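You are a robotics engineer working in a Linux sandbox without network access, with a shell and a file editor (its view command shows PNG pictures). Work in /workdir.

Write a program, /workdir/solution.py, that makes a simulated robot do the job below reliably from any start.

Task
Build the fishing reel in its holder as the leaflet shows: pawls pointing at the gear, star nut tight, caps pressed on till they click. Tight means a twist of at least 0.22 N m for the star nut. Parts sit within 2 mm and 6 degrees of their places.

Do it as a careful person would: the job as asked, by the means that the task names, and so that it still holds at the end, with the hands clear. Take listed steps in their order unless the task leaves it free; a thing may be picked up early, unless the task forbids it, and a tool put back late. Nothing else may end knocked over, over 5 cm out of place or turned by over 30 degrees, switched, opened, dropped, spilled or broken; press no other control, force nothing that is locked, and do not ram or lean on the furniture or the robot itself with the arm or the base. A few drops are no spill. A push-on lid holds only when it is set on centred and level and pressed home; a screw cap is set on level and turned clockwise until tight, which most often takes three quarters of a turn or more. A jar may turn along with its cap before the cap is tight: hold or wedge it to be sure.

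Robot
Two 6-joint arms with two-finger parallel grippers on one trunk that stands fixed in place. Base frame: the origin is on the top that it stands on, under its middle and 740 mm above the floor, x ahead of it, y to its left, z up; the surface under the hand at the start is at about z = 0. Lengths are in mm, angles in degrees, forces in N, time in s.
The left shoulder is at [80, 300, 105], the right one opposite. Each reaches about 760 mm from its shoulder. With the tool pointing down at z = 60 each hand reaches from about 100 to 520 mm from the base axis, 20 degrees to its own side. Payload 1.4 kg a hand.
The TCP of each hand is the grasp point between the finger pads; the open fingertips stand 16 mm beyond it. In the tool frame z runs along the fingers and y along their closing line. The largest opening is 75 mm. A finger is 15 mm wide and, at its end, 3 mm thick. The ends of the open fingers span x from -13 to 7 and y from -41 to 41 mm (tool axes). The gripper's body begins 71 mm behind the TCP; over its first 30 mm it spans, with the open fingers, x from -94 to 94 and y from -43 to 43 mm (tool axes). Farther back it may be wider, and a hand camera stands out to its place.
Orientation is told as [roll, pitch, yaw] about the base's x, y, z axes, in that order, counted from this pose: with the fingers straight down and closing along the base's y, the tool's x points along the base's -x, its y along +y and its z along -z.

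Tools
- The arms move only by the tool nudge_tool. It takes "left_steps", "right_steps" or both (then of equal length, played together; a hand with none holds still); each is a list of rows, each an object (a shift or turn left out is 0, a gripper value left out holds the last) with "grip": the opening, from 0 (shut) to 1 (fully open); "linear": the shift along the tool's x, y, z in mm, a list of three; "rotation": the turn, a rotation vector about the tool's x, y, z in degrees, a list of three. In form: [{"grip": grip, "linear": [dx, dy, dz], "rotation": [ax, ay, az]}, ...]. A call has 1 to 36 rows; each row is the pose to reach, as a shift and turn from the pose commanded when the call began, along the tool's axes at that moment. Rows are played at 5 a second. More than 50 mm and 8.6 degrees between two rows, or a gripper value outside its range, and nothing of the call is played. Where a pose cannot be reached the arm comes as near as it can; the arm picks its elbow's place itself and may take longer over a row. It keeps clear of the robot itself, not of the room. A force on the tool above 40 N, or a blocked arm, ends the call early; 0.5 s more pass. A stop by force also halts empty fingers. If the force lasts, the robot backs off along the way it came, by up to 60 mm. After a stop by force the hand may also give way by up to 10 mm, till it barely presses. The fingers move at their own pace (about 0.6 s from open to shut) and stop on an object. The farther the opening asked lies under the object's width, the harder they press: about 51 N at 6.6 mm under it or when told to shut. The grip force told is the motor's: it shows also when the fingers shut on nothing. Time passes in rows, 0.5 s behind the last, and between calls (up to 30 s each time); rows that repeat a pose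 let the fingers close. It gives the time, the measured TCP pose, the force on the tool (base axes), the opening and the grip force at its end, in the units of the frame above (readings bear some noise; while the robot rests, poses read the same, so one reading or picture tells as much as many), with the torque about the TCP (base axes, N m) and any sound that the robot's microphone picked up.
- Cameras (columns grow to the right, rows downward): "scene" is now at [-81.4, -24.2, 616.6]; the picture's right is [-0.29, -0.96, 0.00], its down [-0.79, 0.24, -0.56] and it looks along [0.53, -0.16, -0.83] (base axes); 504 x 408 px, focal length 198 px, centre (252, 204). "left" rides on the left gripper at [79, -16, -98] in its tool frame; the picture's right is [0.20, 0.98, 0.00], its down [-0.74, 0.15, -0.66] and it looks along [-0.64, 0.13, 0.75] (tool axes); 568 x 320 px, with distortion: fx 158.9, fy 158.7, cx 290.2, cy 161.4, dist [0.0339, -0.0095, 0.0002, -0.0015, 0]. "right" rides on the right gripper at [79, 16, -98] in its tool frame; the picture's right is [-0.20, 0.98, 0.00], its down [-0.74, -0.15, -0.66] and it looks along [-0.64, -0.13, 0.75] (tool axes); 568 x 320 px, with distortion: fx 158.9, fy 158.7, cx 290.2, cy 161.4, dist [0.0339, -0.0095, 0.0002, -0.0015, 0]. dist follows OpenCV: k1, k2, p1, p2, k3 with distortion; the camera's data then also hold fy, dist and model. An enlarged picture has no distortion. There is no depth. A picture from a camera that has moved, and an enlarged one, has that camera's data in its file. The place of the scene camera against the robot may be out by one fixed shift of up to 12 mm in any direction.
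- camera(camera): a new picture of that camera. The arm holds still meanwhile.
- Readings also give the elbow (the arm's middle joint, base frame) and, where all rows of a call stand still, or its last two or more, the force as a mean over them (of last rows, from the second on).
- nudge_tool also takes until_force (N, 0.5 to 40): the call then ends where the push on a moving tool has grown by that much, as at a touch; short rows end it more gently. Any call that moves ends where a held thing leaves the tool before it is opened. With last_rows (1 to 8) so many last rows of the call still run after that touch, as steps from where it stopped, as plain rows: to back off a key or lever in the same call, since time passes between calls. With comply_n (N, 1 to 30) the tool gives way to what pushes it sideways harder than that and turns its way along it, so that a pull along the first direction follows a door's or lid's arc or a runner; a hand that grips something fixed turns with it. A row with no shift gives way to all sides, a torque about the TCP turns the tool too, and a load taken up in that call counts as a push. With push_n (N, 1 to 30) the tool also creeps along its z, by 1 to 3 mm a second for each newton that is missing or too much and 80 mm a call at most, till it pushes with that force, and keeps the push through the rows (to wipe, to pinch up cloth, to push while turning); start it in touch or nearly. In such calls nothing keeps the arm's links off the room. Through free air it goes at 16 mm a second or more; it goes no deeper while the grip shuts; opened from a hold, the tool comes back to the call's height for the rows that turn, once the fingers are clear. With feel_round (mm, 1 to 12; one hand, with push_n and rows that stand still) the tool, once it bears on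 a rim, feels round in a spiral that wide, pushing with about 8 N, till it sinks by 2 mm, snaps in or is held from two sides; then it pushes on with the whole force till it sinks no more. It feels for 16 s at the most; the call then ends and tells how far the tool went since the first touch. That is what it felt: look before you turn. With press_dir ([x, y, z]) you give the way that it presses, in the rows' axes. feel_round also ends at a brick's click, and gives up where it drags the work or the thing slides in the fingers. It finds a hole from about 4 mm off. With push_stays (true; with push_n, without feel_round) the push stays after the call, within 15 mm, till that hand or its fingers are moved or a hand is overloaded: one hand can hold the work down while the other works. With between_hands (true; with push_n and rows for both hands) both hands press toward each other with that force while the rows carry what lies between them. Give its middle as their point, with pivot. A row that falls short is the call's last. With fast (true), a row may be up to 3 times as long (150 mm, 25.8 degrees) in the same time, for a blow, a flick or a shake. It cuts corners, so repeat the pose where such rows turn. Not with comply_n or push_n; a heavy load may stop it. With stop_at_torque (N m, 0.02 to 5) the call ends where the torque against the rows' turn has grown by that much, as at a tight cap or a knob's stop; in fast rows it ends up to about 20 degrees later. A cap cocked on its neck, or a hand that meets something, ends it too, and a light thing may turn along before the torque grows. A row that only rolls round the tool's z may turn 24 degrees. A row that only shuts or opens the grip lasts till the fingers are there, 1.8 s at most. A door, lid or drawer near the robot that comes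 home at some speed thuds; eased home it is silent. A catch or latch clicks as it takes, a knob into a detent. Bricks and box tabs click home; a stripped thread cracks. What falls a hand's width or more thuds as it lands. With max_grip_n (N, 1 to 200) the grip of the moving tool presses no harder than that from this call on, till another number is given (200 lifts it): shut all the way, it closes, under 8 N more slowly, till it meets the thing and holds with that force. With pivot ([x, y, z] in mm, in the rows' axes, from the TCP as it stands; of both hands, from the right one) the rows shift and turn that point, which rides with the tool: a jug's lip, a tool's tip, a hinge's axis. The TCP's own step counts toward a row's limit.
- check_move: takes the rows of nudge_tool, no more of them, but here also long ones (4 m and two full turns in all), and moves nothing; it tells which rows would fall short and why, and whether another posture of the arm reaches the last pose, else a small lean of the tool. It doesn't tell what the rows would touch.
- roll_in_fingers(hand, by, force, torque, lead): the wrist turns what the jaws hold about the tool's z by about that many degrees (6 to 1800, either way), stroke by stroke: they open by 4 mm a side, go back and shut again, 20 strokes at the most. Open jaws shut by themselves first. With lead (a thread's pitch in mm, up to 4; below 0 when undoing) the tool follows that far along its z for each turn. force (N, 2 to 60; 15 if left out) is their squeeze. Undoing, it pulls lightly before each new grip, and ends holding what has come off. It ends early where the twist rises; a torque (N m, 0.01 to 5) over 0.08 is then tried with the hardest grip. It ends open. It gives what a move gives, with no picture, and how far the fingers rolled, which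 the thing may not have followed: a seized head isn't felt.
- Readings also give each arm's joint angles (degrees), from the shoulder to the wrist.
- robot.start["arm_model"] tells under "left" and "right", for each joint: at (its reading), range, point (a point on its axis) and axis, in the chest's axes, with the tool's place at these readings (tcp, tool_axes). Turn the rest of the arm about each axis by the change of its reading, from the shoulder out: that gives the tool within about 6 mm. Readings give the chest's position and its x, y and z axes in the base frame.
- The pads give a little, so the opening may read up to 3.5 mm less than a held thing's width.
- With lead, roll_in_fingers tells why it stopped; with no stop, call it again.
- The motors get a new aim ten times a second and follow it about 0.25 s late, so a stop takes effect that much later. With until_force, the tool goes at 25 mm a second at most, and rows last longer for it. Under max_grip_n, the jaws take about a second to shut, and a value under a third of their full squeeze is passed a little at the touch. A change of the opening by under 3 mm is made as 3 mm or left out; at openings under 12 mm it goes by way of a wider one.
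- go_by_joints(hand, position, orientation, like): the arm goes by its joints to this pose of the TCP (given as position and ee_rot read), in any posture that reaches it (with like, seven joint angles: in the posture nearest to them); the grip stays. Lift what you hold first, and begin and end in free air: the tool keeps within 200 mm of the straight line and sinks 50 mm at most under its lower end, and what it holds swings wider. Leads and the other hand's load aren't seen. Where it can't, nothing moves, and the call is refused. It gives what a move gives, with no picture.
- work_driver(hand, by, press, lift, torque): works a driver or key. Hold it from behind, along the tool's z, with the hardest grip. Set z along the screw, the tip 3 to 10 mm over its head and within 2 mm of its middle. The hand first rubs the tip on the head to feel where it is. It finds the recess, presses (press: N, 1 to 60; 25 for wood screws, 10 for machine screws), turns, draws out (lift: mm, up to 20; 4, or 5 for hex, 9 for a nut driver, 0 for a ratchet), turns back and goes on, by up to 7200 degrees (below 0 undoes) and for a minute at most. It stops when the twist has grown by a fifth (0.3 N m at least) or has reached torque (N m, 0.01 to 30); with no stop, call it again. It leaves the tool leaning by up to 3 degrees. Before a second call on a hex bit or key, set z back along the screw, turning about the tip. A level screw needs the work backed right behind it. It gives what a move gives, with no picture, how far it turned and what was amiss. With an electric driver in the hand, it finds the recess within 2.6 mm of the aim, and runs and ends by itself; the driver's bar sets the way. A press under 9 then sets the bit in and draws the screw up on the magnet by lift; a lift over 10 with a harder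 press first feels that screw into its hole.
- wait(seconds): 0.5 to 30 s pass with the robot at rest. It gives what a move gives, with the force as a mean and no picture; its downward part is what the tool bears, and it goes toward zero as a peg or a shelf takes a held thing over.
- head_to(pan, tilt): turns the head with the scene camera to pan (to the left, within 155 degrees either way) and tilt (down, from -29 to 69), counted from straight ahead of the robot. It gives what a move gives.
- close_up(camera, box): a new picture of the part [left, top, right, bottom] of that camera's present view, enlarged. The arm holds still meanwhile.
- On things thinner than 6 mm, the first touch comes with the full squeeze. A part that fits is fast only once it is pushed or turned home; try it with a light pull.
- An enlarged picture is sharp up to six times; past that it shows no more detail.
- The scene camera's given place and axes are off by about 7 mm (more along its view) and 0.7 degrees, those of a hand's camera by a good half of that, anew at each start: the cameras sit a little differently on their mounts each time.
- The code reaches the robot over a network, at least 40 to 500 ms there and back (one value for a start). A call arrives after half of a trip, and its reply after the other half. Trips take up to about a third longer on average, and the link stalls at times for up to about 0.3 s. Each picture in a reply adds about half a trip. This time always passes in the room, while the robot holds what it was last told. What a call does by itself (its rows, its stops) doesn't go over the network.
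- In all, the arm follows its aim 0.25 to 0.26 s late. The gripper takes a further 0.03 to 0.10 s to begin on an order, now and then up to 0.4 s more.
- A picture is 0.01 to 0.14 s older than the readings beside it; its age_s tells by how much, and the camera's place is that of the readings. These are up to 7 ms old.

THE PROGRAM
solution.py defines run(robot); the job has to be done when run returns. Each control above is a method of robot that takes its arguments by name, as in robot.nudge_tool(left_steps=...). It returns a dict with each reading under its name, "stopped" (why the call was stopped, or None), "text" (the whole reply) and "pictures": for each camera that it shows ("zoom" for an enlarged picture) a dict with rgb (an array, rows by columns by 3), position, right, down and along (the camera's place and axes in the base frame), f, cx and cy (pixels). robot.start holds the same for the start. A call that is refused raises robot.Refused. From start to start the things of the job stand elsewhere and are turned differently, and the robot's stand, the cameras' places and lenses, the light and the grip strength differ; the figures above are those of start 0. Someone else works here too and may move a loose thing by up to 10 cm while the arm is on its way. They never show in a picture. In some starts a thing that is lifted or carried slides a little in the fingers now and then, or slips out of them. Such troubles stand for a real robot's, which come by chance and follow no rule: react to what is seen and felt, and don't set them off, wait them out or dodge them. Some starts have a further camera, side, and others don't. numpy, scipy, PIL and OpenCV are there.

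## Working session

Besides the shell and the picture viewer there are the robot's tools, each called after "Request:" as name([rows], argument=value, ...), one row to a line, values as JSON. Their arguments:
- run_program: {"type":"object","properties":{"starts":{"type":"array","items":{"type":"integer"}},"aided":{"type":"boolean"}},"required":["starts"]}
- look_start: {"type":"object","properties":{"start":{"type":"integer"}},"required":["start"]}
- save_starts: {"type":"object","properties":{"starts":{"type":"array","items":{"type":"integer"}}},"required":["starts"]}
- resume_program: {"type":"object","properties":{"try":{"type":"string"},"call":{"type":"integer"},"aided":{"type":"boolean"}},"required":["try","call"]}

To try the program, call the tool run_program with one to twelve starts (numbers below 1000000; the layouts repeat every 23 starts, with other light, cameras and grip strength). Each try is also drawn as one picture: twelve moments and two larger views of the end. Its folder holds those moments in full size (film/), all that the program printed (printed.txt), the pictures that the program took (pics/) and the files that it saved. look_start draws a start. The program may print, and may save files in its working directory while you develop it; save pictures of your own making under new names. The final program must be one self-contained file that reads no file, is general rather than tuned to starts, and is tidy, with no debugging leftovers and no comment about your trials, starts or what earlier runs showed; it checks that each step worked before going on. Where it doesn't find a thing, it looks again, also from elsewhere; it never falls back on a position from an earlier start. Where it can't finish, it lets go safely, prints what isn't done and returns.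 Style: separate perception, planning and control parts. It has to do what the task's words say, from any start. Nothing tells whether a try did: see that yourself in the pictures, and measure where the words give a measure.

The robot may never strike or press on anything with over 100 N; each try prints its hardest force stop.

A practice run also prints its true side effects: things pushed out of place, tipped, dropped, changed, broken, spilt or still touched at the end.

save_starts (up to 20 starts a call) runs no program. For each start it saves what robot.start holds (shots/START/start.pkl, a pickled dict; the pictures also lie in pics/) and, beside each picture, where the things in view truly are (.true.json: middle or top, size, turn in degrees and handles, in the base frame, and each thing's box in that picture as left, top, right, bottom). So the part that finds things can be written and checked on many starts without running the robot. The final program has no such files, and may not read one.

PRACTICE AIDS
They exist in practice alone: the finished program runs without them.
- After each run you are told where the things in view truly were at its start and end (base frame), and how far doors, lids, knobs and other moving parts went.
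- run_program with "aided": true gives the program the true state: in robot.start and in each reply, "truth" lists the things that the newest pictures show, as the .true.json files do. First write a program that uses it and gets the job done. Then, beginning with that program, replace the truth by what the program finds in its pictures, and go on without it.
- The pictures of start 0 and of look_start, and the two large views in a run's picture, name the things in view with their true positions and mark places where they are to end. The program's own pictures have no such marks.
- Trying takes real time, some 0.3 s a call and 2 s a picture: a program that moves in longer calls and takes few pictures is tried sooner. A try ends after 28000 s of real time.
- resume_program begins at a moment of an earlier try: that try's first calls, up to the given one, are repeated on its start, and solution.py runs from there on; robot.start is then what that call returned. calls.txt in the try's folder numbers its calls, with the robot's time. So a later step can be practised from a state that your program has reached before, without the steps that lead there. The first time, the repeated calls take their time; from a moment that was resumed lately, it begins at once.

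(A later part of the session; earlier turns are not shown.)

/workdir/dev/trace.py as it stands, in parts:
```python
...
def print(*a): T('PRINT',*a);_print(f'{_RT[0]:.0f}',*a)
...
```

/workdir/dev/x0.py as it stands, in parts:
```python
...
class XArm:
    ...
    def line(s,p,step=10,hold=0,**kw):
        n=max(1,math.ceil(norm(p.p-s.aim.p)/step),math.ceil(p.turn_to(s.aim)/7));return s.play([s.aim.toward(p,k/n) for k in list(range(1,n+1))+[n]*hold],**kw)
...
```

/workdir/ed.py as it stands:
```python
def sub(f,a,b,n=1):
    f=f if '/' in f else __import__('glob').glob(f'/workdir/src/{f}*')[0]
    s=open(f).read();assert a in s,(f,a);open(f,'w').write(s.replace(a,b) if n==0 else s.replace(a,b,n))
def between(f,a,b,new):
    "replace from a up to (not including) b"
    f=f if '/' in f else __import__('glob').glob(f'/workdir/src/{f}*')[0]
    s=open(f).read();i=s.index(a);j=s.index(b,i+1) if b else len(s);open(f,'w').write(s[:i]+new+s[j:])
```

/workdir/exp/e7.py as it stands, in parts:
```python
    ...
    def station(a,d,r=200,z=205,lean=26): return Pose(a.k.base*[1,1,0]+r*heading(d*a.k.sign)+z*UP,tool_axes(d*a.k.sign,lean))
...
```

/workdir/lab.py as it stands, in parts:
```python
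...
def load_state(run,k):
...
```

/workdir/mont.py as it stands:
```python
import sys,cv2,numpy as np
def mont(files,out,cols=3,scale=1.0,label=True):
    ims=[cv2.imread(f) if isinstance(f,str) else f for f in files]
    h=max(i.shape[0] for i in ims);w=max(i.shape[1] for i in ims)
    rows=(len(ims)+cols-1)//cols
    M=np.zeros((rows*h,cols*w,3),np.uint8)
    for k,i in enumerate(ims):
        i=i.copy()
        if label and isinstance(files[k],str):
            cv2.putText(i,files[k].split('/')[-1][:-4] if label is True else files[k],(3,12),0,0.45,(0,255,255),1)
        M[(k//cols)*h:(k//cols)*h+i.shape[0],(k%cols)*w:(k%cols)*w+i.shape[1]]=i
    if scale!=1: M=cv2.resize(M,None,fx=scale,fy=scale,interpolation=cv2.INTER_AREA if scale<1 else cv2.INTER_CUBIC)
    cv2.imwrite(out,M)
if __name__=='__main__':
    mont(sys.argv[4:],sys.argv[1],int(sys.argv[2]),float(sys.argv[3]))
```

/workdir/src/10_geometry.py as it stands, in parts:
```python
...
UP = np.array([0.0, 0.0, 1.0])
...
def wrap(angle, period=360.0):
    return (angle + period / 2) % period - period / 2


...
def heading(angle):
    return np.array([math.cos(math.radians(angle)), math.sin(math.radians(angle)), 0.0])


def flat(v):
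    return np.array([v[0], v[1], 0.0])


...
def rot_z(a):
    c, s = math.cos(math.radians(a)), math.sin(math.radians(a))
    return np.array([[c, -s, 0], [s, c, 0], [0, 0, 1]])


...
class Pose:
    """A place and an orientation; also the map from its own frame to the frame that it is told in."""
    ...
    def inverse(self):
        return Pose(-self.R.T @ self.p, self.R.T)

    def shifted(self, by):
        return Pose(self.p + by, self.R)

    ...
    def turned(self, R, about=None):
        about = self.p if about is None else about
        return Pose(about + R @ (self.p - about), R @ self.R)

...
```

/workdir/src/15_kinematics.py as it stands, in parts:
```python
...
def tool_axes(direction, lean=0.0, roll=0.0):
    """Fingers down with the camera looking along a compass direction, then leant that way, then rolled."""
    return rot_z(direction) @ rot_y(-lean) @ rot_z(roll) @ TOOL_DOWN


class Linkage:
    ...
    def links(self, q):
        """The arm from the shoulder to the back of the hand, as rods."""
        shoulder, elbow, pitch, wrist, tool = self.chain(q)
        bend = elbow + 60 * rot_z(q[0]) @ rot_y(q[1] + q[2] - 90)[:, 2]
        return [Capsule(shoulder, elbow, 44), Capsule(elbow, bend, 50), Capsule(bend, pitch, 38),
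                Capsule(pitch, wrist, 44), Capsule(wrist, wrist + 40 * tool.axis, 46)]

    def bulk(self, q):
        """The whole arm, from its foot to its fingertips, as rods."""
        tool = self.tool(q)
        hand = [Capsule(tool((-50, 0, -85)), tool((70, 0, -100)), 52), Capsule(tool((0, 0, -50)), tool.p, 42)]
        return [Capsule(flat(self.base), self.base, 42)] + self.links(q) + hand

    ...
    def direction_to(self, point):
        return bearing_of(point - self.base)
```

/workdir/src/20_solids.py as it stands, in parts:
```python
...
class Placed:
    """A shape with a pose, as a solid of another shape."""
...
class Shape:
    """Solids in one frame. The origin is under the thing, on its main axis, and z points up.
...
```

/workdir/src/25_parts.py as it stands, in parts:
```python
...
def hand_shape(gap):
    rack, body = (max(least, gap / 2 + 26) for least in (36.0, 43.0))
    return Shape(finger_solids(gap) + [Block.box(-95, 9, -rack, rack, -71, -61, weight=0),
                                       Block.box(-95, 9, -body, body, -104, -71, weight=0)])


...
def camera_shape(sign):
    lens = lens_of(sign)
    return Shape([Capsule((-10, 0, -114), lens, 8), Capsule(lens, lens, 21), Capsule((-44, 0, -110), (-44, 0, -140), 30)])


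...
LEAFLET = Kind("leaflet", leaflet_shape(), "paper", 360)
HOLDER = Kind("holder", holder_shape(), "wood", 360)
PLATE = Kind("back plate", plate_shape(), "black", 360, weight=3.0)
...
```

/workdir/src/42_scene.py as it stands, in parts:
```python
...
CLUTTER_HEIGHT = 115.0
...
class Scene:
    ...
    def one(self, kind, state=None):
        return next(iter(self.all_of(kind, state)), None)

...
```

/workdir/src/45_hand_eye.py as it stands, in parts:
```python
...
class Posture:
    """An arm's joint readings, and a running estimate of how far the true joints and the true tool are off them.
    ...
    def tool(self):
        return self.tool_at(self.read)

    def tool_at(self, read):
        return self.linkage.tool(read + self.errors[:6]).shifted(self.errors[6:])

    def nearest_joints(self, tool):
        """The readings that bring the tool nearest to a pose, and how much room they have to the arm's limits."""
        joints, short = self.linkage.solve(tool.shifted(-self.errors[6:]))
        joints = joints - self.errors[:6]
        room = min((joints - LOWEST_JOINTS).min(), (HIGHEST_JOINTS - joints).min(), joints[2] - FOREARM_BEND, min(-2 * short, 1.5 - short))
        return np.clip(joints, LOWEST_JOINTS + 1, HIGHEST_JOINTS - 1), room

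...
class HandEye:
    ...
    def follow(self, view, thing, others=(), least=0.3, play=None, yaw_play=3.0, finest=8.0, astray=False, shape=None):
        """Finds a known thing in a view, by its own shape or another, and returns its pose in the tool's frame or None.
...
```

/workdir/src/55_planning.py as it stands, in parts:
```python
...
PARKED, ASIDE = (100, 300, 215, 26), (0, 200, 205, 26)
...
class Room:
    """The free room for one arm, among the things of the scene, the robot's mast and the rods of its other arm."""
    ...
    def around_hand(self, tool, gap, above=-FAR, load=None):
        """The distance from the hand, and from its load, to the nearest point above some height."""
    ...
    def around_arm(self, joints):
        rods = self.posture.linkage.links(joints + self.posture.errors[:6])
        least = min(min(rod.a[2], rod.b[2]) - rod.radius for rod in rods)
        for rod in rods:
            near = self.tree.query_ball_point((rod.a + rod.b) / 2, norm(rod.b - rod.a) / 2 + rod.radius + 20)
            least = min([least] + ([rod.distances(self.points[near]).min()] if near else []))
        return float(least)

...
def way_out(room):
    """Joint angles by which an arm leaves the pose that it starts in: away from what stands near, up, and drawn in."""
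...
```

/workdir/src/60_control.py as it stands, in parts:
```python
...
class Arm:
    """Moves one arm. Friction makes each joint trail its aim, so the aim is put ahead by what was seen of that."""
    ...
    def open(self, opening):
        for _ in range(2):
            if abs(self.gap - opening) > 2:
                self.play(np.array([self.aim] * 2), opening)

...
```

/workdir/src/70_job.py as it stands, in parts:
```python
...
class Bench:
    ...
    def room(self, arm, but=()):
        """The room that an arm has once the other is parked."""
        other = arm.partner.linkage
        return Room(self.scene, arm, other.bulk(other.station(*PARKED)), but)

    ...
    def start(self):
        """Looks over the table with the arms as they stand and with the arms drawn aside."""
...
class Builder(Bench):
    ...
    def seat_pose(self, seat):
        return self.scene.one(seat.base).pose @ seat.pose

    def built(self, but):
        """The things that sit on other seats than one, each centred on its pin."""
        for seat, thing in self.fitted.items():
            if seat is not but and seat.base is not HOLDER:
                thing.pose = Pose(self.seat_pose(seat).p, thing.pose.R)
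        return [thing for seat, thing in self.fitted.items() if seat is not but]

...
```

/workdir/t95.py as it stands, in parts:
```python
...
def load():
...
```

```bash
cd /workdir && for f in m1.py m3.py m5.py mock.py mk_all.sh; do echo "=== $f"; cat $f; done
```

```text
=== m1.py
from lab import *
def mapim(b,extra=()):
    sc=b.scene;im=np.zeros(sc.bare.shape+(3,),'u1');im[sc.foreign]=(60,60,60);im[sc.on_table]=(90,60,0);im[sc.bare]=(0,120,0);im[sc.searched]=(0,190,0);im[sc.unknown]=(0,0,200)
    im=cv2.resize(im,None,fx=3,fy=3,interpolation=cv2.INTER_NEAREST)
    P=lambda p:(int((p[0]+405)*.3),int((p[1]+1155)*.3))
    for t in sc.things:
        pts=t.pose(t.kind.shape.corners);cv2.polylines(im,[cv2.convexHull(np.array([P(p) for p in pts]))],True,(255,255,255))
    for y in(-300,0,300):cv2.circle(im,P((60 if y else 0,y)),5,(255,0,255),-1)
    for e in extra: cv2.polylines(im,[np.array([P(p) for p in e])],True,(0,255,255))
    return np.ascontiguousarray(im.transpose(1,0,2)[::-1,::-1])
def box(c,s,yaw): return [Pose(c,rot_z(yaw))((a*s[0]/2,b*s[1]/2,0)) for a,b in((1,1),(1,-1),(-1,-1),(-1,1))]
if __name__=='__main__':
    ims=[mapim(load_state('041_start94',2),[box((-241,-833,0),(420,193),-135),box((255,-396,0),(140,70),-137)]),mapim(load_state('041_start101',2),[box((-171,-833,0),(420,193),-135),box((325,-396,0),(140,70),-137)])]
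    for r,n in(('041_start94',12),('041_start94',13)):
        e,v=dbg(r,n);ims.append(cv2.resize(v.rgb[:,:,::-1],None,fx=690/v.size[0],fy=690/v.size[0],interpolation=cv2.INTER_AREA))
    mont(ims,'v/a.png',2)
=== m3.py
from lab import *
Arm.may_reach=lambda s,q:True;Arm.may_pass=lambda s,q:True
for s in range(23):
    runs=[r for r in sorted(glob.glob('runs/0[2-9][0-9]_start*/state0.pkl')) if int(r.split('start')[1].split('/')[0])%23==s]
    if not runs: print(s,'none');continue
    b=load_state(runs[-1].split('/')[1],0);sc=b.scene;L=sc.one(LEAFLET);H=sc.one(HOLDER);st=pickle.load(open(f'shots/{s}/start.pkl','rb'))
    out=[]
    sc.things=[L];cl=sc.clutter;sc.clutter=np.zeros((0,3))
    for a in b.arms:
        a.posture=Posture(a.side,st);r=b.room(a);lifted=Pose(flat(a.tool.p)+max(a.tool.p[2],180)*UP,rot_y(-20)@a.tool.R)
        path=[a.posture.read,a.posture.nearest_joints(lifted)[0],a.linkage.station(*ASIDE),a.linkage.station(*PARKED)]
        f=lambda q:min(r.around_hand(a.posture.tool_at(q),75),r.around_arm(q))
        out.append((a.tool.p.round().astype(int).tolist(),round(f(path[0])),[round(min(f(q) for q in np.linspace(x,y,15))) for x,y in zip(path,path[1:])]))
    print(s,L.pose.p[:2].round(),round(L.pose.yaw),'inH',H.pose.inverse()(L.pose.p)[:2].round(),*out)
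=== m5.py
from lab import *
src=open('src/40_finding.py').read();a=src.index('def sort_colours');b=src.index('    tests = [')
exec(src[a:b].replace('sort_colours','hues')+'    return along,across,table,green\n')
rows=[];P=[]
for d in sorted(glob.glob('runs/0[3-4][0-9]_start*/state0.pkl'))[-60:]:
    run=d.split('/')[1]
    try: b=load_state(run,0)
    except Exception: continue
    H=b.scene.one(HOLDER).pose;loc=H.inverse()(CELLS.reshape(-1,3)).reshape(CELLS.shape)
    P+=[H.inverse()(np.array(t['centre'],float)) for t in truth(int(run.split('start')[1])%23) if t['name'] in KINDS]
    ns=[int(l.split('#')[1].split()[0]) for l in open(f'runs/{run}/trace.txt') if ' survey #' in l][:4]
    for n in ns[len(ns)//2:]:
        if not os.path.exists(f'runs/{run}/dbg/{n:04d}.pkl'): continue
        e,v=dbg(run,n);al,ac,tb,g=hues(v);px=v.project(CELLS);tb=tb&v.filled;ok=v.contains(px)&(v.sample(tb.astype('u1'),px)>0)
        S=v.sample(cv2.blur(((al-2.5*ac)*tb).astype('f4'),(21,21))/(cv2.blur(tb.astype('f4'),(21,21))+.01),px)
        on=ok&(abs(loc[...,0])<550)&(abs(loc[...,1]-50)<330);off=ok&((loc[...,1]>520)|(abs(loc[...,0])>700))&within_reach(CELLS)
        rows.append((run[4:],n,np.percentile(S[on],[99,99.9]),on.sum(),np.percentile(S[off],[1,10,50]) if off.sum()>200 else None))
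A=np.array([r[2] for r in rows]);print(len(rows),'table 99/99.9: median',np.median(A,0),'max',A.max(0),np.sort(A[:,0])[-6:])
B=np.array([r[4] for r in rows if r[4] is not None]);print(len(B),'tent median',np.median(B,0),'min',B.min(0),np.sort(B[:,1])[:12])
P=np.array(P);print(P.min(0),P.max(0))
=== mock.py
"""planning-only mock: python3 mock.py LAYOUT[:seed] ...  (seed>0: shove parts about)"""
import lab
from lab import *
import re,ast,traceback
G=lab.__dict__;LOG=[];ST={}
def log(*a): LOG.append(' '.join(str(x) for x in a))
def world(s,seed):
    runs=[r for r in sorted(glob.glob('runs/0[2-9][0-9]_start*/state0.pkl')) if int(r.split('start')[1].split('/')[0])%23==s]
    run=runs[-1].split('/')[1];b=load_state(run,0);T={}
    for t in truth(s): T[t['name'],tuple(t['centre'])]=t['yaw']
    ST['boxes']=[c for n,c in T if 'box' in n];sc=b.scene;keep=[t for t in sc.things if t.state==STANDING];rng=np.random.default_rng(seed*100+s)
    for kind in {x.kind:0 for x in SEATS}:
        have=[t for t in sc.all_of(kind) if t.merit>.42];tc=[c for (n,c) in T if KINDS.get(n) is kind]
        if len(tc)>=kind.count: have=[t for t in have if any(norm(flat(t.pose.p-c))<25 for c in tc)]
        have=have[:kind.count]
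        for (n,c),y in T.items():
            if KINDS.get(n) is kind and len(have)<kind.count and all(norm(flat(t.pose.p-c))>40 for t in have): have.append(Thing(kind,Pose(flat(c)+(15*UP if kind is WASHER else 0),rot_z(y))))
        while len(have)<kind.count:
            p=np.array([rng.uniform(150,600),rng.uniform(-600,600),0])
            if all(norm(flat(t.pose.p-p))>t.kind.shape.radius+45 for t in sc.things+have) and sc.bare[cell_of(p)]: have.append(Thing(kind,Pose(p,rot_z(rng.uniform(0,360)))))
        keep+=have
    for t in keep: t.merits={t.kind:1.}
    sc.things=keep
    for t in keep:
        if seed and t.state==LOOSE and t.kind is not WASHER and rng.random()<.4:
            for _ in range(20):
                p=t.pose.p+rng.uniform(30,100)*heading(rng.uniform(0,360));pose=Pose(p,rot_z(rng.uniform(0,360)));pts=pose(t.kind.shape.corners)
                if all(o.kind.shape.distances(o.pose.inverse()(pts)).min()>15 and norm(flat(o.pose.p-p))>40 for o in keep if o is not t) and sc.bare[cell_of(pts)].mean()>.8 and norm(p)>90+t.kind.shape.radius and min(a.linkage.reach_to(p) for a in b.arms)>110+t.kind.shape.radius and min(a.linkage.reach_to(p) for a in b.arms)<700: t.pose=pose;break
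    sc.map_clutter()
    for a in b.arms:
        a.posture.errors=np.zeros(9);a.posture.read=a.linkage.station(*PARKED);a.aim=a.posture.read.copy()
    return b
def follow(s,path,opening=None,free=False,push=0.,**k):
    b=ST['b'];ST['t']+=.2*len(path)+.8
    if opening is not None: s.posture.gap=opening
    o=s.partner;room=Room(b.scene,s,o.linkage.bulk(o.posture.read)) if len(path)>6 else None
    if room:
        sh,s.posture.shunned=s.posture.shunned,[];d=min(room.off_robot(q) for q in path);s.posture.shunned=sh
        if d<-4: log('  NEAR-ROBOT',round(d),s.tool.p.round())
    q=np.array(path[-1]);s.posture.read=s.aim=q
    if s.load: s.load.pose=s.tool@s.grasp.part
    return True
Arm.follow=follow
osl=Arm.slide
def slide(s,tool,*a,**k):
    r=osl(s,tool,*a,**k)
    if norm(s.tool.p-tool.p)>1.5: log('  SHORT',round(norm(s.tool.p-tool.p)),tool.p.round(),traceback.extract_stack()[-2].name)
    return r
Arm.slide=slide
Arm.relax=lambda s:None
def _gap(s,q):
    L=s.linkage;p=L.tool(q)(hand_points(L.sign,30))*[1,L.sign,1]
    return min(c.distances(p).min() for y in(300,-300) for c in (OVER_FEET,Capsule((60,y,0),(60,y,105),62)))
def _mr(s,q): ST['ask']=ST.get('ask',0)+1;return _gap(s,q)>0
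Arm.may_reach=_mr;Arm.may_pass=lambda s,st:True
def _open(s,g): s.posture.gap=g
Arm.open=_open
def _close(s,f): s.posture.gap=ST['w']
Arm.close=_close
Arm.touch_down=lambda s,tool,beyond=8.:(s.slide(tool.raised(-3) if s.load else tool),True)[1]
def _press(s,tool,f,beyond=3.):
    if s.load and s.load.kind is NUT: ST['turn']=0;return
    s.slide(tool);s.clicks+=1
Arm.press=_press
osw=Arm.swing
def swing(s,tool,about,angle,push=0.,**k):
    r=osw(s,tool,about,angle,push,**k)
    if s.load: ST['turn']-=angle;ST['sw']+=1
    return r
Arm.swing=swing
Arm.twist=property(lambda s:.5 if ST['turn']>2150 else .05)
Bench.sight=lambda s,arm,t,*a,**k:True
Bench.check_load=lambda *a,**k:None
def sight_seat(s,arm,seat):
    h=s.scene.one(HOLDER)
    if not len(arm.eye.camera.pixels(arm.tool@arm.eye.mount,[h.middle])): log('  holder middle out of sight',seat.kind.name)
Builder.sight_seat=sight_seat
def lr(s,sc,p,r):
    m=np.linalg.norm(CELLS-p,axis=2)<r+50
    for c in ST['boxes']: m&=np.linalg.norm(CELLS-flat(c),axis=2)>60
    sc.bare|=m;sc.map_clutter();return sc.near(p,r)
HandEye.look_round=lr
def seated(s,kind,place,rise,others): return Fit(place,1.,100)
HandEye.seated=seated
op=Bench.pick
def pick(s,arm,t,g):
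    ST['w']=g.hold.width;log(' pick',arm.side[0],t.kind.name,t.pose.p[:2].round(),'r',int(arm.linkage.reach_to(t.pose.p)),'lean',g.lean);ST['picks']+=1;ST['lean']=g.lean;return op(s,arm,t,g)
Bench.pick=pick
osd=Bench.set_down
def sd(s,arm,p,*a): log(' set_down',p.p[:2].round(),arm.load.kind.name);ST['sd'].append(arm.load.kind.name[:5]);return osd(s,arm,p,*a)
Bench.set_down=sd
oi=Builder.insert
def ins(s,arm,seat):
    if arm.grasp.lean>24: ST['hi'].append(f'{seat.kind.name}{arm.grasp.lean}')
    oi(s,arm,seat);t=s.fitted[seat]
    if seat.kind is not NUT:
        for a in (arm,):
            if plan_press(s.room(a,[t]),seat.kind,Pose(s.seat_pose(seat).p,t.pose.R),max(seat.rise-seat.kind.shape.height,seat.drop)+8) is None: log('  NO-PRESS',seat.kind.name)
Builder.insert=ins
og=Builder.grip_nut
def gn(s,arm,*a): ST['w']=38;ST['grips']+=1;return og(s,arm,*a)
Builder.grip_nut=gn
ops=G['plan_stroke']
def ps(room,t,*a):
    r=ops(room,t,*a);log(' stroke',t.kind.name,int(room.posture.linkage.reach_to(t.pose.p)),bool(r));return r
G['plan_stroke']=ps
G['print']=lambda *a:log('  PRINT',*a)
if __name__=='__main__':
  for arg in sys.argv[1:]:
    s,seed=(list(map(int,arg.split(':')))+[0])[:2];LOG.clear();b=world(s,seed);ST.update(b=b,t=0,picks=0,sd=[],hi=[],turn=0,sw=0,grips=0);t0=time.time();res='OK'
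    try:
        b.find_holder()
        for seat in STEPS: log('==',seat.kind.name);b.fit(seat)
    except (Stuck,Trouble) as e: res=f'FAIL {e}'
    except Exception: res='CRASH '+traceback.format_exc()[-700:]
    b.finish();open(f'v/mock{arg}.txt','w').write('\n'.join(LOG)+'\n')
    import collections
    odd=collections.Counter(re.sub(r'-?\d+\.?','',l).replace('[','').replace(']','').strip()[:60] for l in LOG if l.startswith('  '))
    sys.stdout.write(f"{arg} {res} holder r {[int(a.linkage.reach_to(b.scene.one(HOLDER).pose.p)) for a in b.arms]} grips {ST['grips']} down {' '.join(ST['sd'])} hi {ST['hi']} {dict(odd) or ''} cpu {time.time()-t0:.0f}\n");sys.stdout.flush()
=== mk_all.sh
#!/bin/bash
export OMP_NUM_THREADS=1 OPENBLAS_NUM_THREADS=1
echo "$@" | tr ' ' '\n' | xargs -P2 -n1 python3 mock.py > v/mock_all.txt 2>&1
```

```bash
cd /workdir && for r in runs/04[01]_start*; do echo -n "$r: "; awk '/==== FIT 1 /{f=1} f&&/TRUTH reel back plate/' $r/trace.txt | sed 's/.*plate //' | tr '\n' ' ' | cut -c1-260; echo; done; sed -n 1,224p src/25_parts.py | grep -n "HOLDER" | head
```

```text
runs/040_start76: 
runs/041_start101: (360.0, 164.0, 67.0) -135.00 (361.0, 164.0, 67.0) -135.00 (361.0, 163.0, 67.0) -135.00 (361.0, 164.0, 67.0) -136.00 (360.0, 164.0, 67.0) -136.00 

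runs/041_start103: (360.0, 164.0, 67.0) -136.00 

runs/041_start105: (361.0, 163.0, 67.0) -135.00 (361.0, 164.0, 67.0) -135.00 (360.0, 164.0, 67.0) -135.00 (360.0, 163.0, 67.0) -136.00 (360.0, 164.0, 67.0) -136.00 (359.0, 164.0, 67.0) -135.00 (359.0, 164.0, 67.0) -136.00 

runs/041_start108: (360.0, 235.0, 67.0) -135.00 (360.0, 235.0, 67.0) -136.00 (360.0, 234.0, 67.0) -136.00 (359.0, 235.0, 67.0) -135.00 (359.0, 235.0, 67.0) -136.00 

runs/041_start122: (361.0, 163.0, 67.0) -135.00 (360.0, 163.0, 67.0) -135.00 (361.0, 163.0, 67.0) -136.00 (360.0, 163.0, 67.0) -136.00 (361.0, 164.0, 67.0) -136.00 (360.0, 164.0, 67.0) -136.00 

runs/041_start128: (361.0, 164.0, 67.0) -135.00 (361.0, 163.0, 67.0) -135.00 (360.0, 163.0, 67.0) -135.00 (360.0, 164.0, 67.0) -136.00 (359.0, 164.0, 67.0) -136.00 

runs/041_start145: (361.0, 163.0, 67.0) -135.00 (360.0, 164.0, 67.0) -135.00 (359.0, 164.0, 67.0) -135.00 (359.0, 164.0, 67.0) -136.00 (360.0, 164.0, 67.0) -136.00 

runs/041_start92: (402.0, -207.0, 67.0) -45.00 (402.0, -205.0, 67.0) -46.00 (403.0, -205.0, 67.0) -46.00 (403.0, -205.0, 67.0) -45.00 

runs/041_start94: (289.0, 162.0, 67.0) -135.00 (290.0, 163.0, 67.0) -135.00 (290.0, 164.0, 67.0) -135.00 (290.0, 164.0, 67.0) -136.00 (289.0, 164.0, 67.0) -136.00 

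runs/041_start95: (290.0, -179.0, 67.0) -90.00 

runs/041_start97: (402.0, -207.0, 67.0) -45.00 (403.0, -207.0, 67.0) -45.00 (402.0, -206.0, 67.0) -46.00 (402.0, -205.0, 67.0) -46.00 (402.0, -205.0, 67.0) -45.00 (403.0, -205.0, 67.0) -46.00 (403.0, -205.0, 67.0) -45.00 

runs/041_start99: (361.0, 163.0, 67.0) -135.00 (360.0, 163.0, 67.0) -135.00 (360.0, 163.0, 67.0) -136.00 (360.0, 164.0, 67.0) -135.00 (360.0, 164.0, 67.0) -136.00 (361.0, 164.0, 67.0) -136.00 

10:HOLDER_TOP = 18.0
32:    return [Block(level(inner, HOLDER_TOP), level(inner, 24), show="sides bottom"),
37:    solids = [Block.box(-80, 80, -85, 95, 0, HOLDER_TOP)]
196:HOLDER = Kind("holder", holder_shape(), "wood", 360)
212:LARGE_KINDS = {HOLDER: 85, PLATE: 60, SPOOL: 54}
219:SHELVES = {HOLDER: HOLDER_TOP, PLATE: 5.5, SPOOL: 23.65}
```

```bash
cd /workdir && cat > m6.py <<'E'
from lab import *
for r in sorted(glob.glob('runs/041_start*'))+sorted(glob.glob('runs/03[6-9]_start*'))[:10]:
    o=[]
    for k in (1,3,5,8,10,11,12,14,16):
        f=f'{r}/state{k}.pkl'
        if not os.path.exists(f): continue
        st=pickle.load(open(f,'rb'));P={nm:Pose(p,R) for nm,p,R,s,m,u in st['things']}
        off=P['holder'].inverse()@P[PLATE.name];o.append(f'{off.p[0]:.1f},{off.p[1]:.1f},{off.yaw:.1f}')
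    print(r[5:],' | '.join(o))
E
python3 m6.py
```

```text
041_start101 0.0,0.0,-0.1 | 0.7,1.2,-0.0 | 0.1,1.0,-0.2 | -0.2,1.0,-0.3 | -0.4,0.8,-0.2 | -1.0,-0.9,-1.3 | 1.0,0.1,-0.8 | -0.3,-0.3,-0.5 | -0.1,0.0,-0.8
041_start103 0.0,0.0,0.2 | -0.4,0.2,-0.3 | -0.8,0.3,-0.4 | -0.9,0.6,0.3 | -1.0,0.5,-0.1 | -1.0,-0.6,-1.8 | -1.3,0.3,-1.0 | -1.8,0.4,-1.1 | -1.4,1.3,-1.2
041_start105 0.0,0.0,-0.1 | 0.7,0.8,0.0 | -0.3,1.5,-0.1 | -0.7,1.6,0.3 | -0.9,1.2,-0.0 | -0.9,-1.4,-0.6 | -0.6,-0.5,-0.5 | -0.6,-0.8,-0.4 | -1.2,-1.0,-0.4
041_start108 0.0,0.0,-0.1 | -0.4,0.7,-0.2 | -0.8,0.7,-0.6 | -1.1,0.3,-0.3 | -1.1,0.3,-0.1 | -0.1,-1.8,-0.8 | -0.8,-0.6,-0.5 | -0.3,-0.7,-0.4 | 0.2,-0.3,-0.4
041_start122 0.0,0.0,-0.1 | 0.2,1.5,0.1 | -0.2,1.8,-0.4 | 0.0,1.8,-0.6 | -0.1,1.7,-0.3 | -0.9,-0.6,-1.3 | -1.0,-0.3,-1.1 | -2.1,1.1,-0.3 | -1.4,1.3,-0.7
041_start128 0.0,0.0,-0.2 | -0.3,0.9,-0.1 | -0.7,1.1,-0.2 | -0.8,1.0,0.1 | -0.7,1.1,-0.2 | -0.7,-0.9,-1.3 | -0.6,-0.0,-0.8 | -0.9,-0.4,-0.6 | -1.8,-0.6,-0.6
041_start145 0.0,0.0,-0.1 | 0.1,1.6,-0.2 | -0.3,1.3,-0.3 | -0.5,1.3,-0.3 | -0.4,1.2,-0.4 | -0.5,-1.3,-1.1 | -0.9,-0.2,-0.7 | -1.8,0.8,-0.7 | -1.6,0.8,-0.8
041_start92 0.0,0.0,-0.0 | -0.2,-0.2,-0.1 | 0.6,-0.4,-0.1 | 1.1,-0.0,-0.1 | 0.9,-0.1,-0.5 | -0.7,0.9,-1.2 | -0.5,0.8,-1.1 | -0.5,0.8,-0.6 | -1.1,0.3,-0.7
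041_start94 0.0,0.0,0.2 | 0.9,1.0,-0.1 | -0.8,1.0,-0.2 | -1.5,0.8,-0.4 | -1.3,0.7,-0.7 | -1.5,-0.3,-1.4 | -1.2,0.1,-1.1 | -1.6,0.3,-0.8 | -1.3,0.3,-0.9
041_start95 0.0,0.0,-0.1 | -1.1,0.8,-0.3 | -0.5,1.9,-0.5
041_start97 0.0,0.0,0.0 | 2.0,-0.9,-0.2 | 0.7,-0.0,-0.1 | 1.1,0.1,-0.5 | 1.2,-0.1,0.1 | -0.3,1.3,-1.2 | 0.2,0.9,-1.0 | -0.0,1.0,-0.7 | 1.3,-0.1,-0.6
041_start99 0.0,0.0,-0.4 | 0.2,1.6,-0.4 | -0.2,1.6,-0.6 | -0.2,1.8,-1.7 | -0.4,1.7,-1.2 | -1.0,-0.6,-16.5 | -1.3,0.7,-16.0 | -1.7,2.4,-15.2 | -1.6,2.3,-15.2
036_start59 -0.6,0.5,0.3 | -1.1,-0.4,-1.6 | -0.7,0.4,-0.7 | -1.1,0.1,-0.4 | -1.7,-0.1,-0.5
037_start1 
037_start10 
037_start11 
037_start12 
037_start3 
037_start4 
037_start6 
037_start8 
038_start69 0.0,0.0,0.0 | -0.7,-0.1,-0.3 | 0.5,-0.6,0.1
```

```bash
cd /workdir && cat > e2.py <<'E'
from ed import *
between('70','    def built(self, but):','    def best_plan','''    def built(self, but):
        """The things that sit on other seats than one: the plate square in its pocket, the others centred on their pins."""
        for seat, thing in self.fitted.items():
            place = self.seat_pose(seat)
            if seat is not but and seat.base is HOLDER:
                thing.pose = Pose(thing.pose.p, rot_z(place.yaw + np.clip(wrap(thing.pose.yaw - place.yaw), -1, 1)))
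            elif seat is not but:
                thing.pose = Pose(place.p, thing.pose.R)
        return [thing for seat, thing in self.fitted.items() if seat is not but]

''')
between('70','            whole = Shape(Placed(','        if not found:','''            pile = {thing: base.pose.inverse() @ thing.pose for thing in self.built(seat) if thing.pose.p[2] >= base.pose.p[2]}
            whole = Shape(Placed(thing.kind.shape, pose) for thing, pose in pile.items())
            found = arm.eye.follow(near, base, [thing.placed for thing in seated], 0.2, 0.7, 1.0, shape=whole) or found
            for thing, pose in pile.items():
                thing.pose = base.pose @ pose
''')
E
python3 e2.py && cat > m3.py <<'E'
from lab import *
Arm.may_reach=lambda s,q:True;Arm.may_pass=lambda s,q:True
for s in range(23):
    runs=[r for r in sorted(glob.glob('runs/0[2-9][0-9]_start*/state0.pkl')) if int(r.split('start')[1].split('/')[0])%23==s]
    if not runs: print(s,'none');continue
    b=load_state(runs[-1].split('/')[1],0);sc=b.scene;L=sc.one(LEAFLET);H=sc.one(HOLDER);st=pickle.load(open(f'shots/{s}/start.pkl','rb'))
    out=[]
    for a in b.arms: a.posture=Posture(a.side,st)
    for a in b.arms:
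        t0=time.time();r=Room(sc,a,a.partner.linkage.bulk(a.partner.posture.read))
        path=[a.posture.read]+way_out(r)+[a.linkage.station(*PARKED)]
        f=lambda q:min(r.around_hand(a.posture.tool_at(q),75),r.around_arm(q))
        out.append(((a.posture.tool_at(path[1]).p-a.tool.p).round().astype(int).tolist(),round(f(path[0])),[round(min(f(q) for q in np.linspace(x,y,15)[1:])) for x,y in zip(path,path[1:])],round(time.time()-t0,1)))
        a.posture.read=path[-1]
    print(s,L.pose.p[:2].round(),round(L.pose.yaw),*out)
E
python3 m3.py
```

```text
0 [648.  36.] -48 ([-97, -26, 30], 2, [2, 30, 43, 61], 0.8) ([0, 0, 0], 61, [61, 61, 61, 61], 0.4)
1 [ 621. -237.] -92 ([0, 0, 0], 61, [61, 61, 61, 61], 0.4) ([0, 0, 0], 61, [61, 61, 61, 61], 0.5)
2 [ 504. -107.] -137 ([167, 29, 14], 20, [23, 61, 61, 61], 0.5) ([63, -105, 27], -10, [-8, 32, -4, 44], 0.9)
3 [ 630. -145.] -89 ([0, 0, 0], 61, [61, 61, 61, 61], 0.4) ([0, 0, 0], 61, [61, 61, 61, 61], 0.5)
4 [588. -71.] -132 ([0, 0, 0], 61, [61, 61, 61, 61], 0.4) ([-97, 26, 30], 5, [12, 61, 61, 61], 0.5)
5 [672. -12.] -47 ([-93, 26, 29], 13, [16, 38, 39, 61], 0.6) ([0, 0, 0], 61, [61, 61, 61, 61], 0.4)
6 [640. 113.] -92 ([0, 0, 0], 61, [61, 61, 61, 61], 0.5) ([0, 0, 0], 61, [61, 61, 61, 61], 0.5)
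7 [601. -63.] -131 ([0, 0, 0], 61, [61, 61, 61, 61], 0.5) ([-71, 71, 30], 4, [10, 61, 61, 61], 0.5)
8 [ 606. -199.] -89 ([0, 0, 0], 61, [61, 61, 61, 61], 0.4) ([0, 0, 0], 61, [61, 61, 61, 61], 0.5)
9 [ 556. -114.] -139 ([0, 0, 0], 61, [61, 61, 61, 61], 0.4) ([-97, -26, 30], 12, [16, 61, 61, 61], 0.6)
10 [592. -19.] -132 ([0, 0, 0], 50, [50, 50, 61, 61], 0.5) ([-97, 26, 30], 2, [0, 24, 18, 3], 0.7)
11 [600. -65.] -135 ([0, 0, 0], 61, [61, 61, 61, 61], 0.5) ([-71, -71, 30], -2, [3, 31, 40, 61], 0.7)
12 [561.  -7.] -135 ([-13, -48, 15], 28, [31, 61, 61, 61], 0.5) ([-23, -97, 29], 10, [6, 24, 42, 46], 0.6)
13 [608. -84.] -135 ([0, 0, 0], 61, [61, 61, 61, 61], 0.4) ([-71, 71, 30], 12, [17, 61, 61, 61], 0.5)
14 [623.  68.] -46 ([-97, 26, 30], 0, [2, 30, 41, 61], 0.7) ([0, 0, 0], 61, [61, 61, 61, 61], 0.4)
15 [656. -29.] -45 ([-97, -26, 30], 8, [10, 61, 61, 59], 0.5) ([0, 0, 0], 51, [51, 54, 61, 61], 0.5)
16 [584. -21.] -135 ([0, 0, 0], 61, [61, 61, 61, 61], 0.4) ([160, -84, 25], 3, [0, 16, 18, 3], 0.6)
17 [635.  30.] -46 ([-97, -26, 30], 3, [7, 61, 58, 58], 0.6) ([0, 0, 0], 51, [51, 55, 61, 61], 0.5)
18 [649.  37.] -48 ([-71, -71, 30], 3, [1, 50, 50, 61], 0.6) ([0, 0, 0], 51, [51, 54, 61, 61], 0.5)
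19 [598.  24.] -140 ([0, 0, 0], 61, [61, 61, 61, 61], 0.5) ([161, -84, 25], 2, [0, 22, 14, -6], 0.6)
20 [644.  28.] -46 ([-97, 26, 30], 4, [7, 34, 41, 61], 0.6) ([0, 0, 0], 61, [61, 61, 61, 61], 0.5)
21 [ 626. -141.] -92 ([0, 0, 0], 61, [61, 61, 61, 61], 0.5) ([0, 0, 0], 61, [61, 61, 61, 61], 0.4)
22 [625. 121.] -88 ([0, 0, 0], 61, [61, 61, 61, 61], 0.5) ([0, 0, 0], 61, [61, 61, 61, 61], 0.4)
```

```bash
cd /workdir && cat > m7.py <<'E'
from lab import *
Arm.may_reach=lambda s,q:True;Arm.may_pass=lambda s,q:True
ims=[]
for s in map(int,sys.argv[1:]):
    runs=[r for r in sorted(glob.glob('runs/0[2-9][0-9]_start*/state0.pkl')) if int(r.split('start')[1].split('/')[0])%23==s]
    b=load_state(runs[-1].split('/')[1],0);sc=b.scene;st=pickle.load(open(f'shots/{s}/start.pkl','rb'))
    im=np.zeros((450,700,3),'u1');P=lambda p:(int(350-p[1]*.45),int(400-p[0]*.45))
    for a in b.arms: a.posture=Posture(a.side,st)
    for a in b.arms:
        r=Room(sc,a,a.partner.linkage.bulk(a.partner.posture.read))
        for p in r.points[np.argsort(r.points[:,2])]: cv2.circle(im,P(p),1,(60,int(min(255,60+p[2])),60),-1)
        path=[a.posture.read]+way_out(r)+[a.linkage.station(*PARKED)]
        print(s,runs[-1],a.side,[(a.posture.tool_at(q).p.round().tolist()) for q in path],path[0].round(),path[1].round())
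        for q,c in zip(path,((0,0,255),(0,160,255),(0,255,255),(255,160,0),(255,0,255))):
            t=a.posture.tool_at(q)
            for sh in (hand_shape(75),camera_shape(a.linkage.sign)): cv2.polylines(im,[cv2.convexHull(np.array([P(p) for p in t(sh.corners)]))],True,c)
            for l in a.linkage.links(q): cv2.line(im,P(l.a),P(l.b),c)
        a.posture.read=path[-1]
    cv2.putText(im,str(s),(5,20),0,.7,(255,255,255));ims.append(im)
mont(ims,'v/a.png',2)
E
python3 m7.py 2 10 16 19
```

```text
2 runs/041_start94/state0.pkl left [[396.0, 296.0, 131.0], [563.0, 325.0, 145.0], [493.0, 322.0, 180.0], [260.0, 300.0, 205.0], [8.0, 595.0, 215.0]] [-0. 25. 72. 83. -0. -1.] [ 3. 57. 14. 87. -0.  3.]
2 runs/041_start94/state0.pkl right [[397.0, -298.0, 132.0], [460.0, -404.0, 158.0], [423.0, -395.0, 180.0], [260.0, -300.0, 205.0], [8.0, -595.0, 215.0]] [ 0. 24. 74. 82.  0. -0.] [-13.  37.  47.  87.   1. -14.]
10 runs/030_start10/state0.pkl left [[189.0, 628.0, 120.0], [189.0, 628.0, 120.0], [189.0, 628.0, 180.0], [260.0, 300.0, 205.0], [8.0, 595.0, 215.0]] [62. 22. 80. 78.  0. 62.] [62. 22. 80. 78.  0. 62.]
10 runs/030_start10/state0.pkl right [[396.0, -295.0, 124.0], [300.0, -269.0, 154.0], [300.0, -269.0, 180.0], [260.0, -300.0, 205.0], [8.0, -595.0, 215.0]] [ 0. 25. 74. 82.  1.  0.] [ 6.  4. 94. 83.  1.  6.]
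16 runs/041_start108/state0.pkl left [[397.0, 295.0, 121.0], [397.0, 295.0, 121.0], [397.0, 295.0, 180.0], [260.0, 300.0, 205.0], [8.0, 595.0, 215.0]] [-1. 25. 75. 80. -0. -1.] [-1. 25. 75. 80. -0. -1.]
16 runs/041_start108/state0.pkl right [[397.0, -295.0, 124.0], [557.0, -379.0, 149.0], [468.0, -366.0, 180.0], [260.0, -300.0, 205.0], [8.0, -595.0, 215.0]] [ 1. 25. 74. 82.  1.  1.] [-8. 57. 14. 87.  0. -8.]
19 runs/038_start88/state0.pkl left [[396.0, 295.0, 121.0], [396.0, 295.0, 121.0], [396.0, 295.0, 180.0], [260.0, 300.0, 205.0], [8.0, 595.0, 215.0]] [-1. 25. 75. 80. -0. -1.] [-1. 25. 75. 80. -0. -1.]
19 runs/038_start88/state0.pkl right [[396.0, -295.0, 124.0], [557.0, -379.0, 149.0], [467.0, -366.0, 180.0], [260.0, -300.0, 205.0], [8.0, -595.0, 215.0]] [ 1. 26. 74. 82.  1.  1.] [-8. 57. 14. 87.  0. -8.]
```

View /workdir/v/a.png

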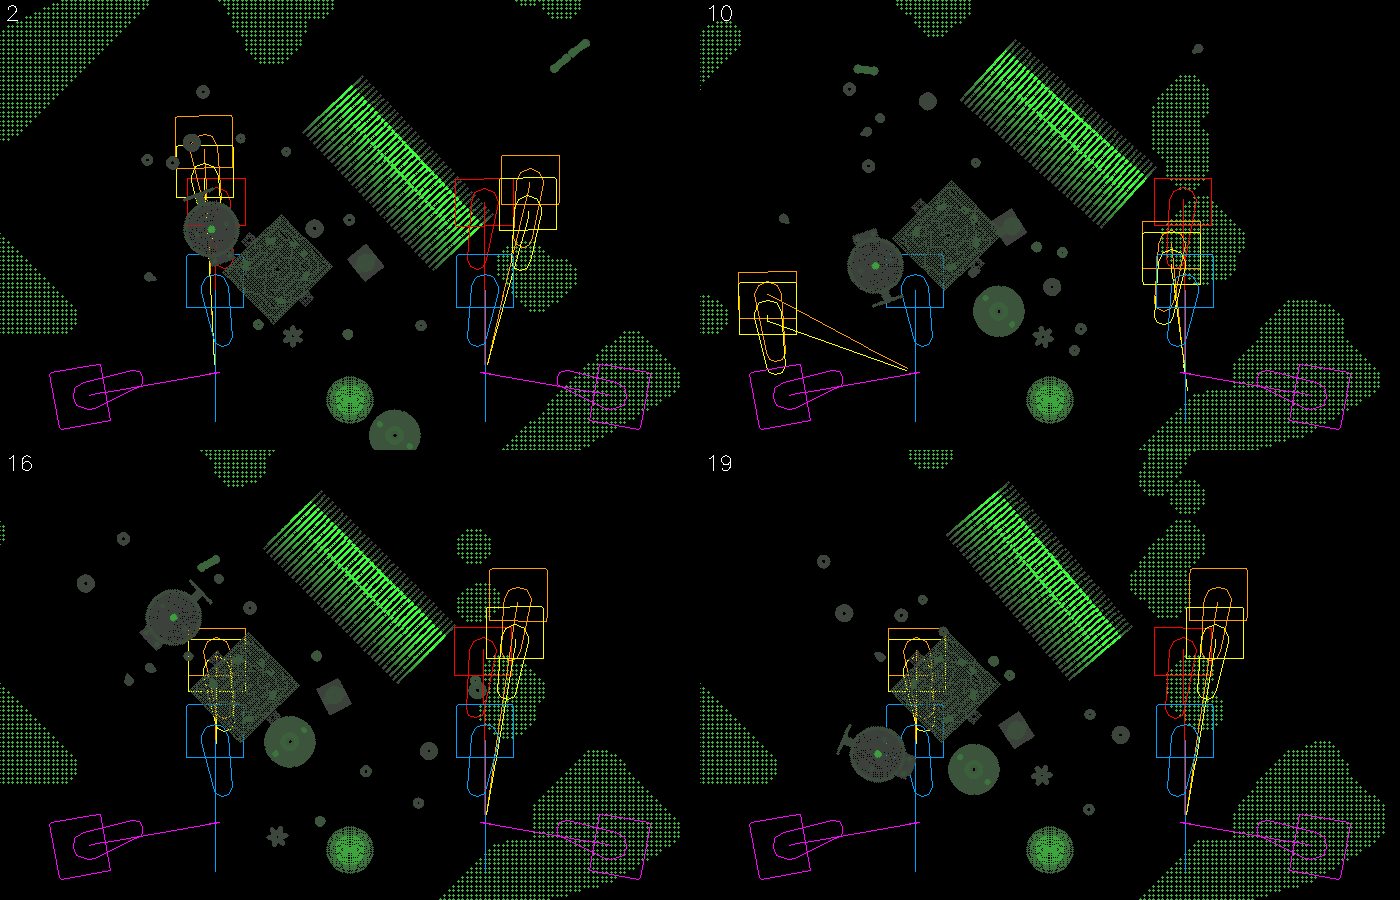

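```bash
cd /workdir && cat > e2.py <<'E'
from ed import *
between('55','def way_out(room):','def lowest_point','''def way_out(room):
    """Joint angles by which an arm leaves the pose that it starts in: away from what stands tall, up, and drawn in."""
    posture, linkage = room.posture, room.posture.linkage

    def stations(swing, back):
        swung = posture.tool.turned(rot_z(swing), linkage.base)
        direction = linkage.direction_to(swung.p)
        aside = swung.shifted((abs(swing) + 0.3 * back) * UP - back * heading(direction))
        lifted = Pose(flat(aside.p) + max(aside.p[2], 180) * UP, tool_axes(direction, 20))
        return [posture.nearest_joints(tool)[0] for tool in (aside, lifted)] + [linkage.station(direction * linkage.sign, *ASIDE[1:])]

    def cost(option):
        path = [posture.read] + stations(*option)
        gaps = [min(room.around_hand(posture.tool_at(joints), posture.gap, CLUTTER_HEIGHT + 1), room.around_arm(joints), 35)
                for a, b in zip(path, path[1:]) for joints in np.linspace(a, b, 8)]
        return np.sum((35 - np.array(gaps)) ** 2) + 5 * abs(option[0]) + option[1]

    return stations(*min(itertools.product((0, -8, 8, -16, 16), (0, 50, 100)), key=cost))


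''')
E
python3 e2.py; cat src/15_kinematics.py | sed -n 20,89p; sed -i 's/f=lambda q:min(r.around_hand(a.posture.tool_at(q),75)/f=lambda q:min(r.around_hand(a.posture.tool_at(q),75,116)/' m3.py; python3 m3.py; python3 - <<'E'
import json,glob
S={}
for f in glob.glob('/workdir/shots/*/pics/*.true.json'):
    for t in json.load(open(f))['things']: S[t['name']]=t.get('size')
print(S)
E
```

```text
    def __init__(self, side):
        self.side = side
        self.sign = 1 if side == "left" else -1
        self.base = np.array([60.0, 300.0 * self.sign, 105.0])

    def chain(self, q):
        """The shoulder, elbow, pitch and wrist points, and the tool's pose."""
        turn = rot_z(q[0])
        shoulder = self.base + SHOULDER_OUT * turn[:, 0]
        elbow = shoulder + UPPER_ARM * turn @ rot_y(q[1])[:, 2]
        pitch = elbow + FOREARM * turn @ rot_y(q[1] + q[2] - FOREARM_BEND)[:, 2]
        link = turn @ rot_y(q[1] + q[2] + q[3])
        wrist = pitch + WRIST_LINK * link[:, 2]
        axes = link @ rot_x(-q[4]) @ rot_z(q[5])
        return shoulder, elbow, pitch, wrist, Pose(wrist + axes @ WRIST_TO_TCP, axes)

    def links(self, q):
        """The arm from the shoulder to the back of the hand, as rods."""
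        shoulder, elbow, pitch, wrist, tool = self.chain(q)
        bend = elbow + 60 * rot_z(q[0]) @ rot_y(q[1] + q[2] - 90)[:, 2]
        return [Capsule(shoulder, elbow, 44), Capsule(elbow, bend, 50), Capsule(bend, pitch, 38),
                Capsule(pitch, wrist, 44), Capsule(wrist, wrist + 40 * tool.axis, 46)]

    def bulk(self, q):
        """The whole arm, from its foot to its fingertips, as rods."""
        tool = self.tool(q)
        hand = [Capsule(tool((-50, 0, -85)), tool((70, 0, -100)), 52), Capsule(tool((0, 0, -50)), tool.p, 42)]
        return [Capsule(flat(self.base), self.base, 42)] + self.links(q) + hand

    def station(self, direction, reach, height, lean):
        """Joint angles for a pose that is told from the arm's foot, and mirrored for the right arm."""
        direction *= self.sign
        return self.solve(Pose(flat(self.base) + reach * heading(direction) + height * UP, tool_axes(direction, lean)))[0]

    def tool(self, q):
        return self.chain(q)[4]

    def solve(self, pose):
        """Joint angles for a pose, and by how much the arm is too short for it."""
        wrist = pose.p - pose.R @ WRIST_TO_TCP - self.base
        turn = bearing_of(wrist)
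        axes = rot_z(-turn) @ pose.R
        swing = math.degrees(math.asin(np.clip(axes[1, 2], -1, 1)))
        slope = math.degrees(math.atan2(axes[0, 2], axes[2, 2])) % 360
        link = rot_y(slope)
        roll = bearing_of(rot_x(swing) @ link.T @ axes[:, 0])
        out = math.hypot(wrist[0], wrist[1]) - SHOULDER_OUT - WRIST_LINK * link[0, 2]
        up = wrist[2] - WRIST_LINK * link[2, 2]
        span = math.hypot(out, up)
        bend = math.acos(np.clip((span ** 2 - UPPER_ARM ** 2 - FOREARM ** 2) / (2 * UPPER_ARM * FOREARM), -1, 1))
        shoulder = math.degrees(math.atan2(out, up)
                                - math.atan2(FOREARM * math.sin(bend), UPPER_ARM + FOREARM * math.cos(bend)))
        elbow = math.degrees(bend) + FOREARM_BEND
        return np.array([turn, shoulder, elbow, slope - shoulder - elbow, swing, roll]), span - UPPER_ARM - FOREARM

    def twist(self, q, point):
        """The shift (mm) of a point on the tool, and the tool's turn, for a degree of each joint."""
        shoulder, elbow, pitch, wrist, tool = self.chain(q)
        across = heading(q[0] + 90)
        swing = -rot_z(q[0]) @ rot_y(q[1] + q[2] + q[3])[:, 0]
        axes = np.array([UP, across, across, across, swing, tool.axis])
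        points = np.array([self.base, shoulder, elbow, pitch, wrist, wrist])
        return np.vstack([np.radians(np.cross(axes, point - points).T), axes.T])

    def reach_to(self, point):
        return norm(flat(point - self.base))

    def direction_to(self, point):
        return bearing_of(point - self.base)
0 [648.  36.] -48 ([-3, 47, 8], 25, [29, 61, 61, 61], 0.1) ([0, 0, 0], 61, [61, 61, 61, 61], 0.1)
1 [ 621. -237.] -92 ([0, 0, 0], 61, [61, 61, 61, 61], 0.1) ([0, 0, 0], 61, [61, 61, 61, 61], 0.1)
2 [ 504. -107.] -137 ([0, 0, 0], 61, [61, 61, 61, 61], 0.1) ([-13, -93, 16], -10, [-7, 27, 24, 61], 0.3)
3 [ 630. -145.] -89 ([0, 0, 0], 61, [61, 61, 61, 61], 0.1) ([0, 0, 0], 61, [61, 61, 61, 61], 0.1)
4 [588. -71.] -132 ([0, 0, 0], 61, [61, 61, 61, 61], 0.1) ([-2, -34, 8], 20, [29, 61, 61, 61], 0.1)
5 [672. -12.] -47 ([0, 0, 0], 61, [61, 61, 61, 61], 0.1) ([0, 0, 0], 61, [61, 61, 61, 61], 0.1)
6 [640. 113.] -92 ([0, 0, 0], 61, [61, 61, 61, 61], 0.1) ([0, 0, 0], 61, [61, 61, 61, 61], 0.1)
7 [601. -63.] -131 ([0, 0, 0], 61, [61, 61, 61, 61], 0.1) ([0, 0, 0], 61, [61, 61, 61, 61], 0.1)
8 [ 606. -199.] -89 ([0, 0, 0], 61, [61, 61, 61, 61], 0.1) ([0, 0, 0], 61, [61, 61, 61, 61], 0.1)
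9 [ 556. -114.] -139 ([0, 0, 0], 61, [61, 61, 61, 61], 0.1) ([-97, -23, 30], 12, [16, 61, 61, 61], 0.1)
10 [592. -19.] -132 ([0, 0, 0], 61, [61, 61, 61, 61], 0.1) ([-3, -47, 8], 26, [28, 28, 17, 3], 0.1)
11 [600. -65.] -135 ([0, 0, 0], 61, [61, 61, 61, 61], 0.1) ([-14, -93, 16], -2, [5, 61, 61, 61], 0.1)
12 [561.  -7.] -135 ([0, 0, 0], 61, [61, 61, 61, 61], 0.1) ([-3, -47, 8], 37, [41, 61, 61, 46], 0.1)
13 [608. -84.] -135 ([0, 0, 0], 61, [61, 61, 61, 61], 0.1) ([0, 0, 0], 61, [61, 61, 61, 61], 0.1)
14 [623.  68.] -46 ([-106, 67, 45], 0, [7, 61, 61, 61], 0.1) ([0, 0, 0], 61, [61, 61, 61, 61], 0.1)
15 [656. -29.] -45 ([0, 0, 0], 61, [61, 61, 61, 61], 0.1) ([0, 0, 0], 61, [61, 61, 61, 61], 0.1)
16 [584. -21.] -135 ([0, 0, 0], 61, [61, 61, 61, 61], 0.1) ([-3, -47, 8], 28, [28, 28, 17, 3], 0.1)
17 [635.  30.] -46 ([-117, -40, 45], 3, [9, 61, 61, 61], 0.1) ([0, 0, 0], 61, [61, 61, 61, 61], 0.1)
18 [649.  37.] -48 ([-3, 47, 8], 22, [27, 61, 61, 61], 0.1) ([0, 0, 0], 61, [61, 61, 61, 61], 0.1)
19 [598.  24.] -140 ([0, 0, 0], 61, [61, 61, 61, 61], 0.1) ([-53, 39, 23], 23, [23, 23, 14, -6], 0.1)
20 [644.  28.] -46 ([0, 0, 0], 38, [38, 40, 61, 61], 0.1) ([0, 0, 0], 61, [61, 61, 61, 61], 0.1)
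21 [ 626. -141.] -92 ([0, 0, 0], 61, [61, 61, 61, 61], 0.1) ([0, 0, 0], 61, [61, 61, 61, 61], 0.1)
22 [625. 121.] -88 ([0, 0, 0], 61, [61, 61, 61, 61], 0.1) ([0, 0, 0], 61, [61, 61, 61, 61], 0.1)
{'reel back plate': [120.0, 162.0, 98.0], 'ratchet gear': [37.0, 37.0, 9.0], 'ball bearing': [24.0, 24.0, 8.0], 'line spool': [108.0, 108.0, 57.0], 'cork washer': [34.0, 34.0, 3.0], 'pressure plate': [34.0, 34.0, 8.0], 'spacer sleeve': [20.0, 20.0, 12.0], 'reel handle': [18.0, 18.0, 25.0], 'line guard': [50.0, 14.0, 41.0], 'spindle cap': [19.0, 19.0, 13.0], 'handle cap': [16.0, 16.0, 13.0], 'washer rest': [60.0, 50.0, 15.0], 'leaflet': [420.0, 193.0, 265.0], 'sea line box': [220.0, 110.0, 110.0], 'check pawl': [22.0, 15.0, 9.0], 'star nut': [44.0, 38.0, 11.0], 'reel grease box': [140.0, 70.0, 60.0]}
```

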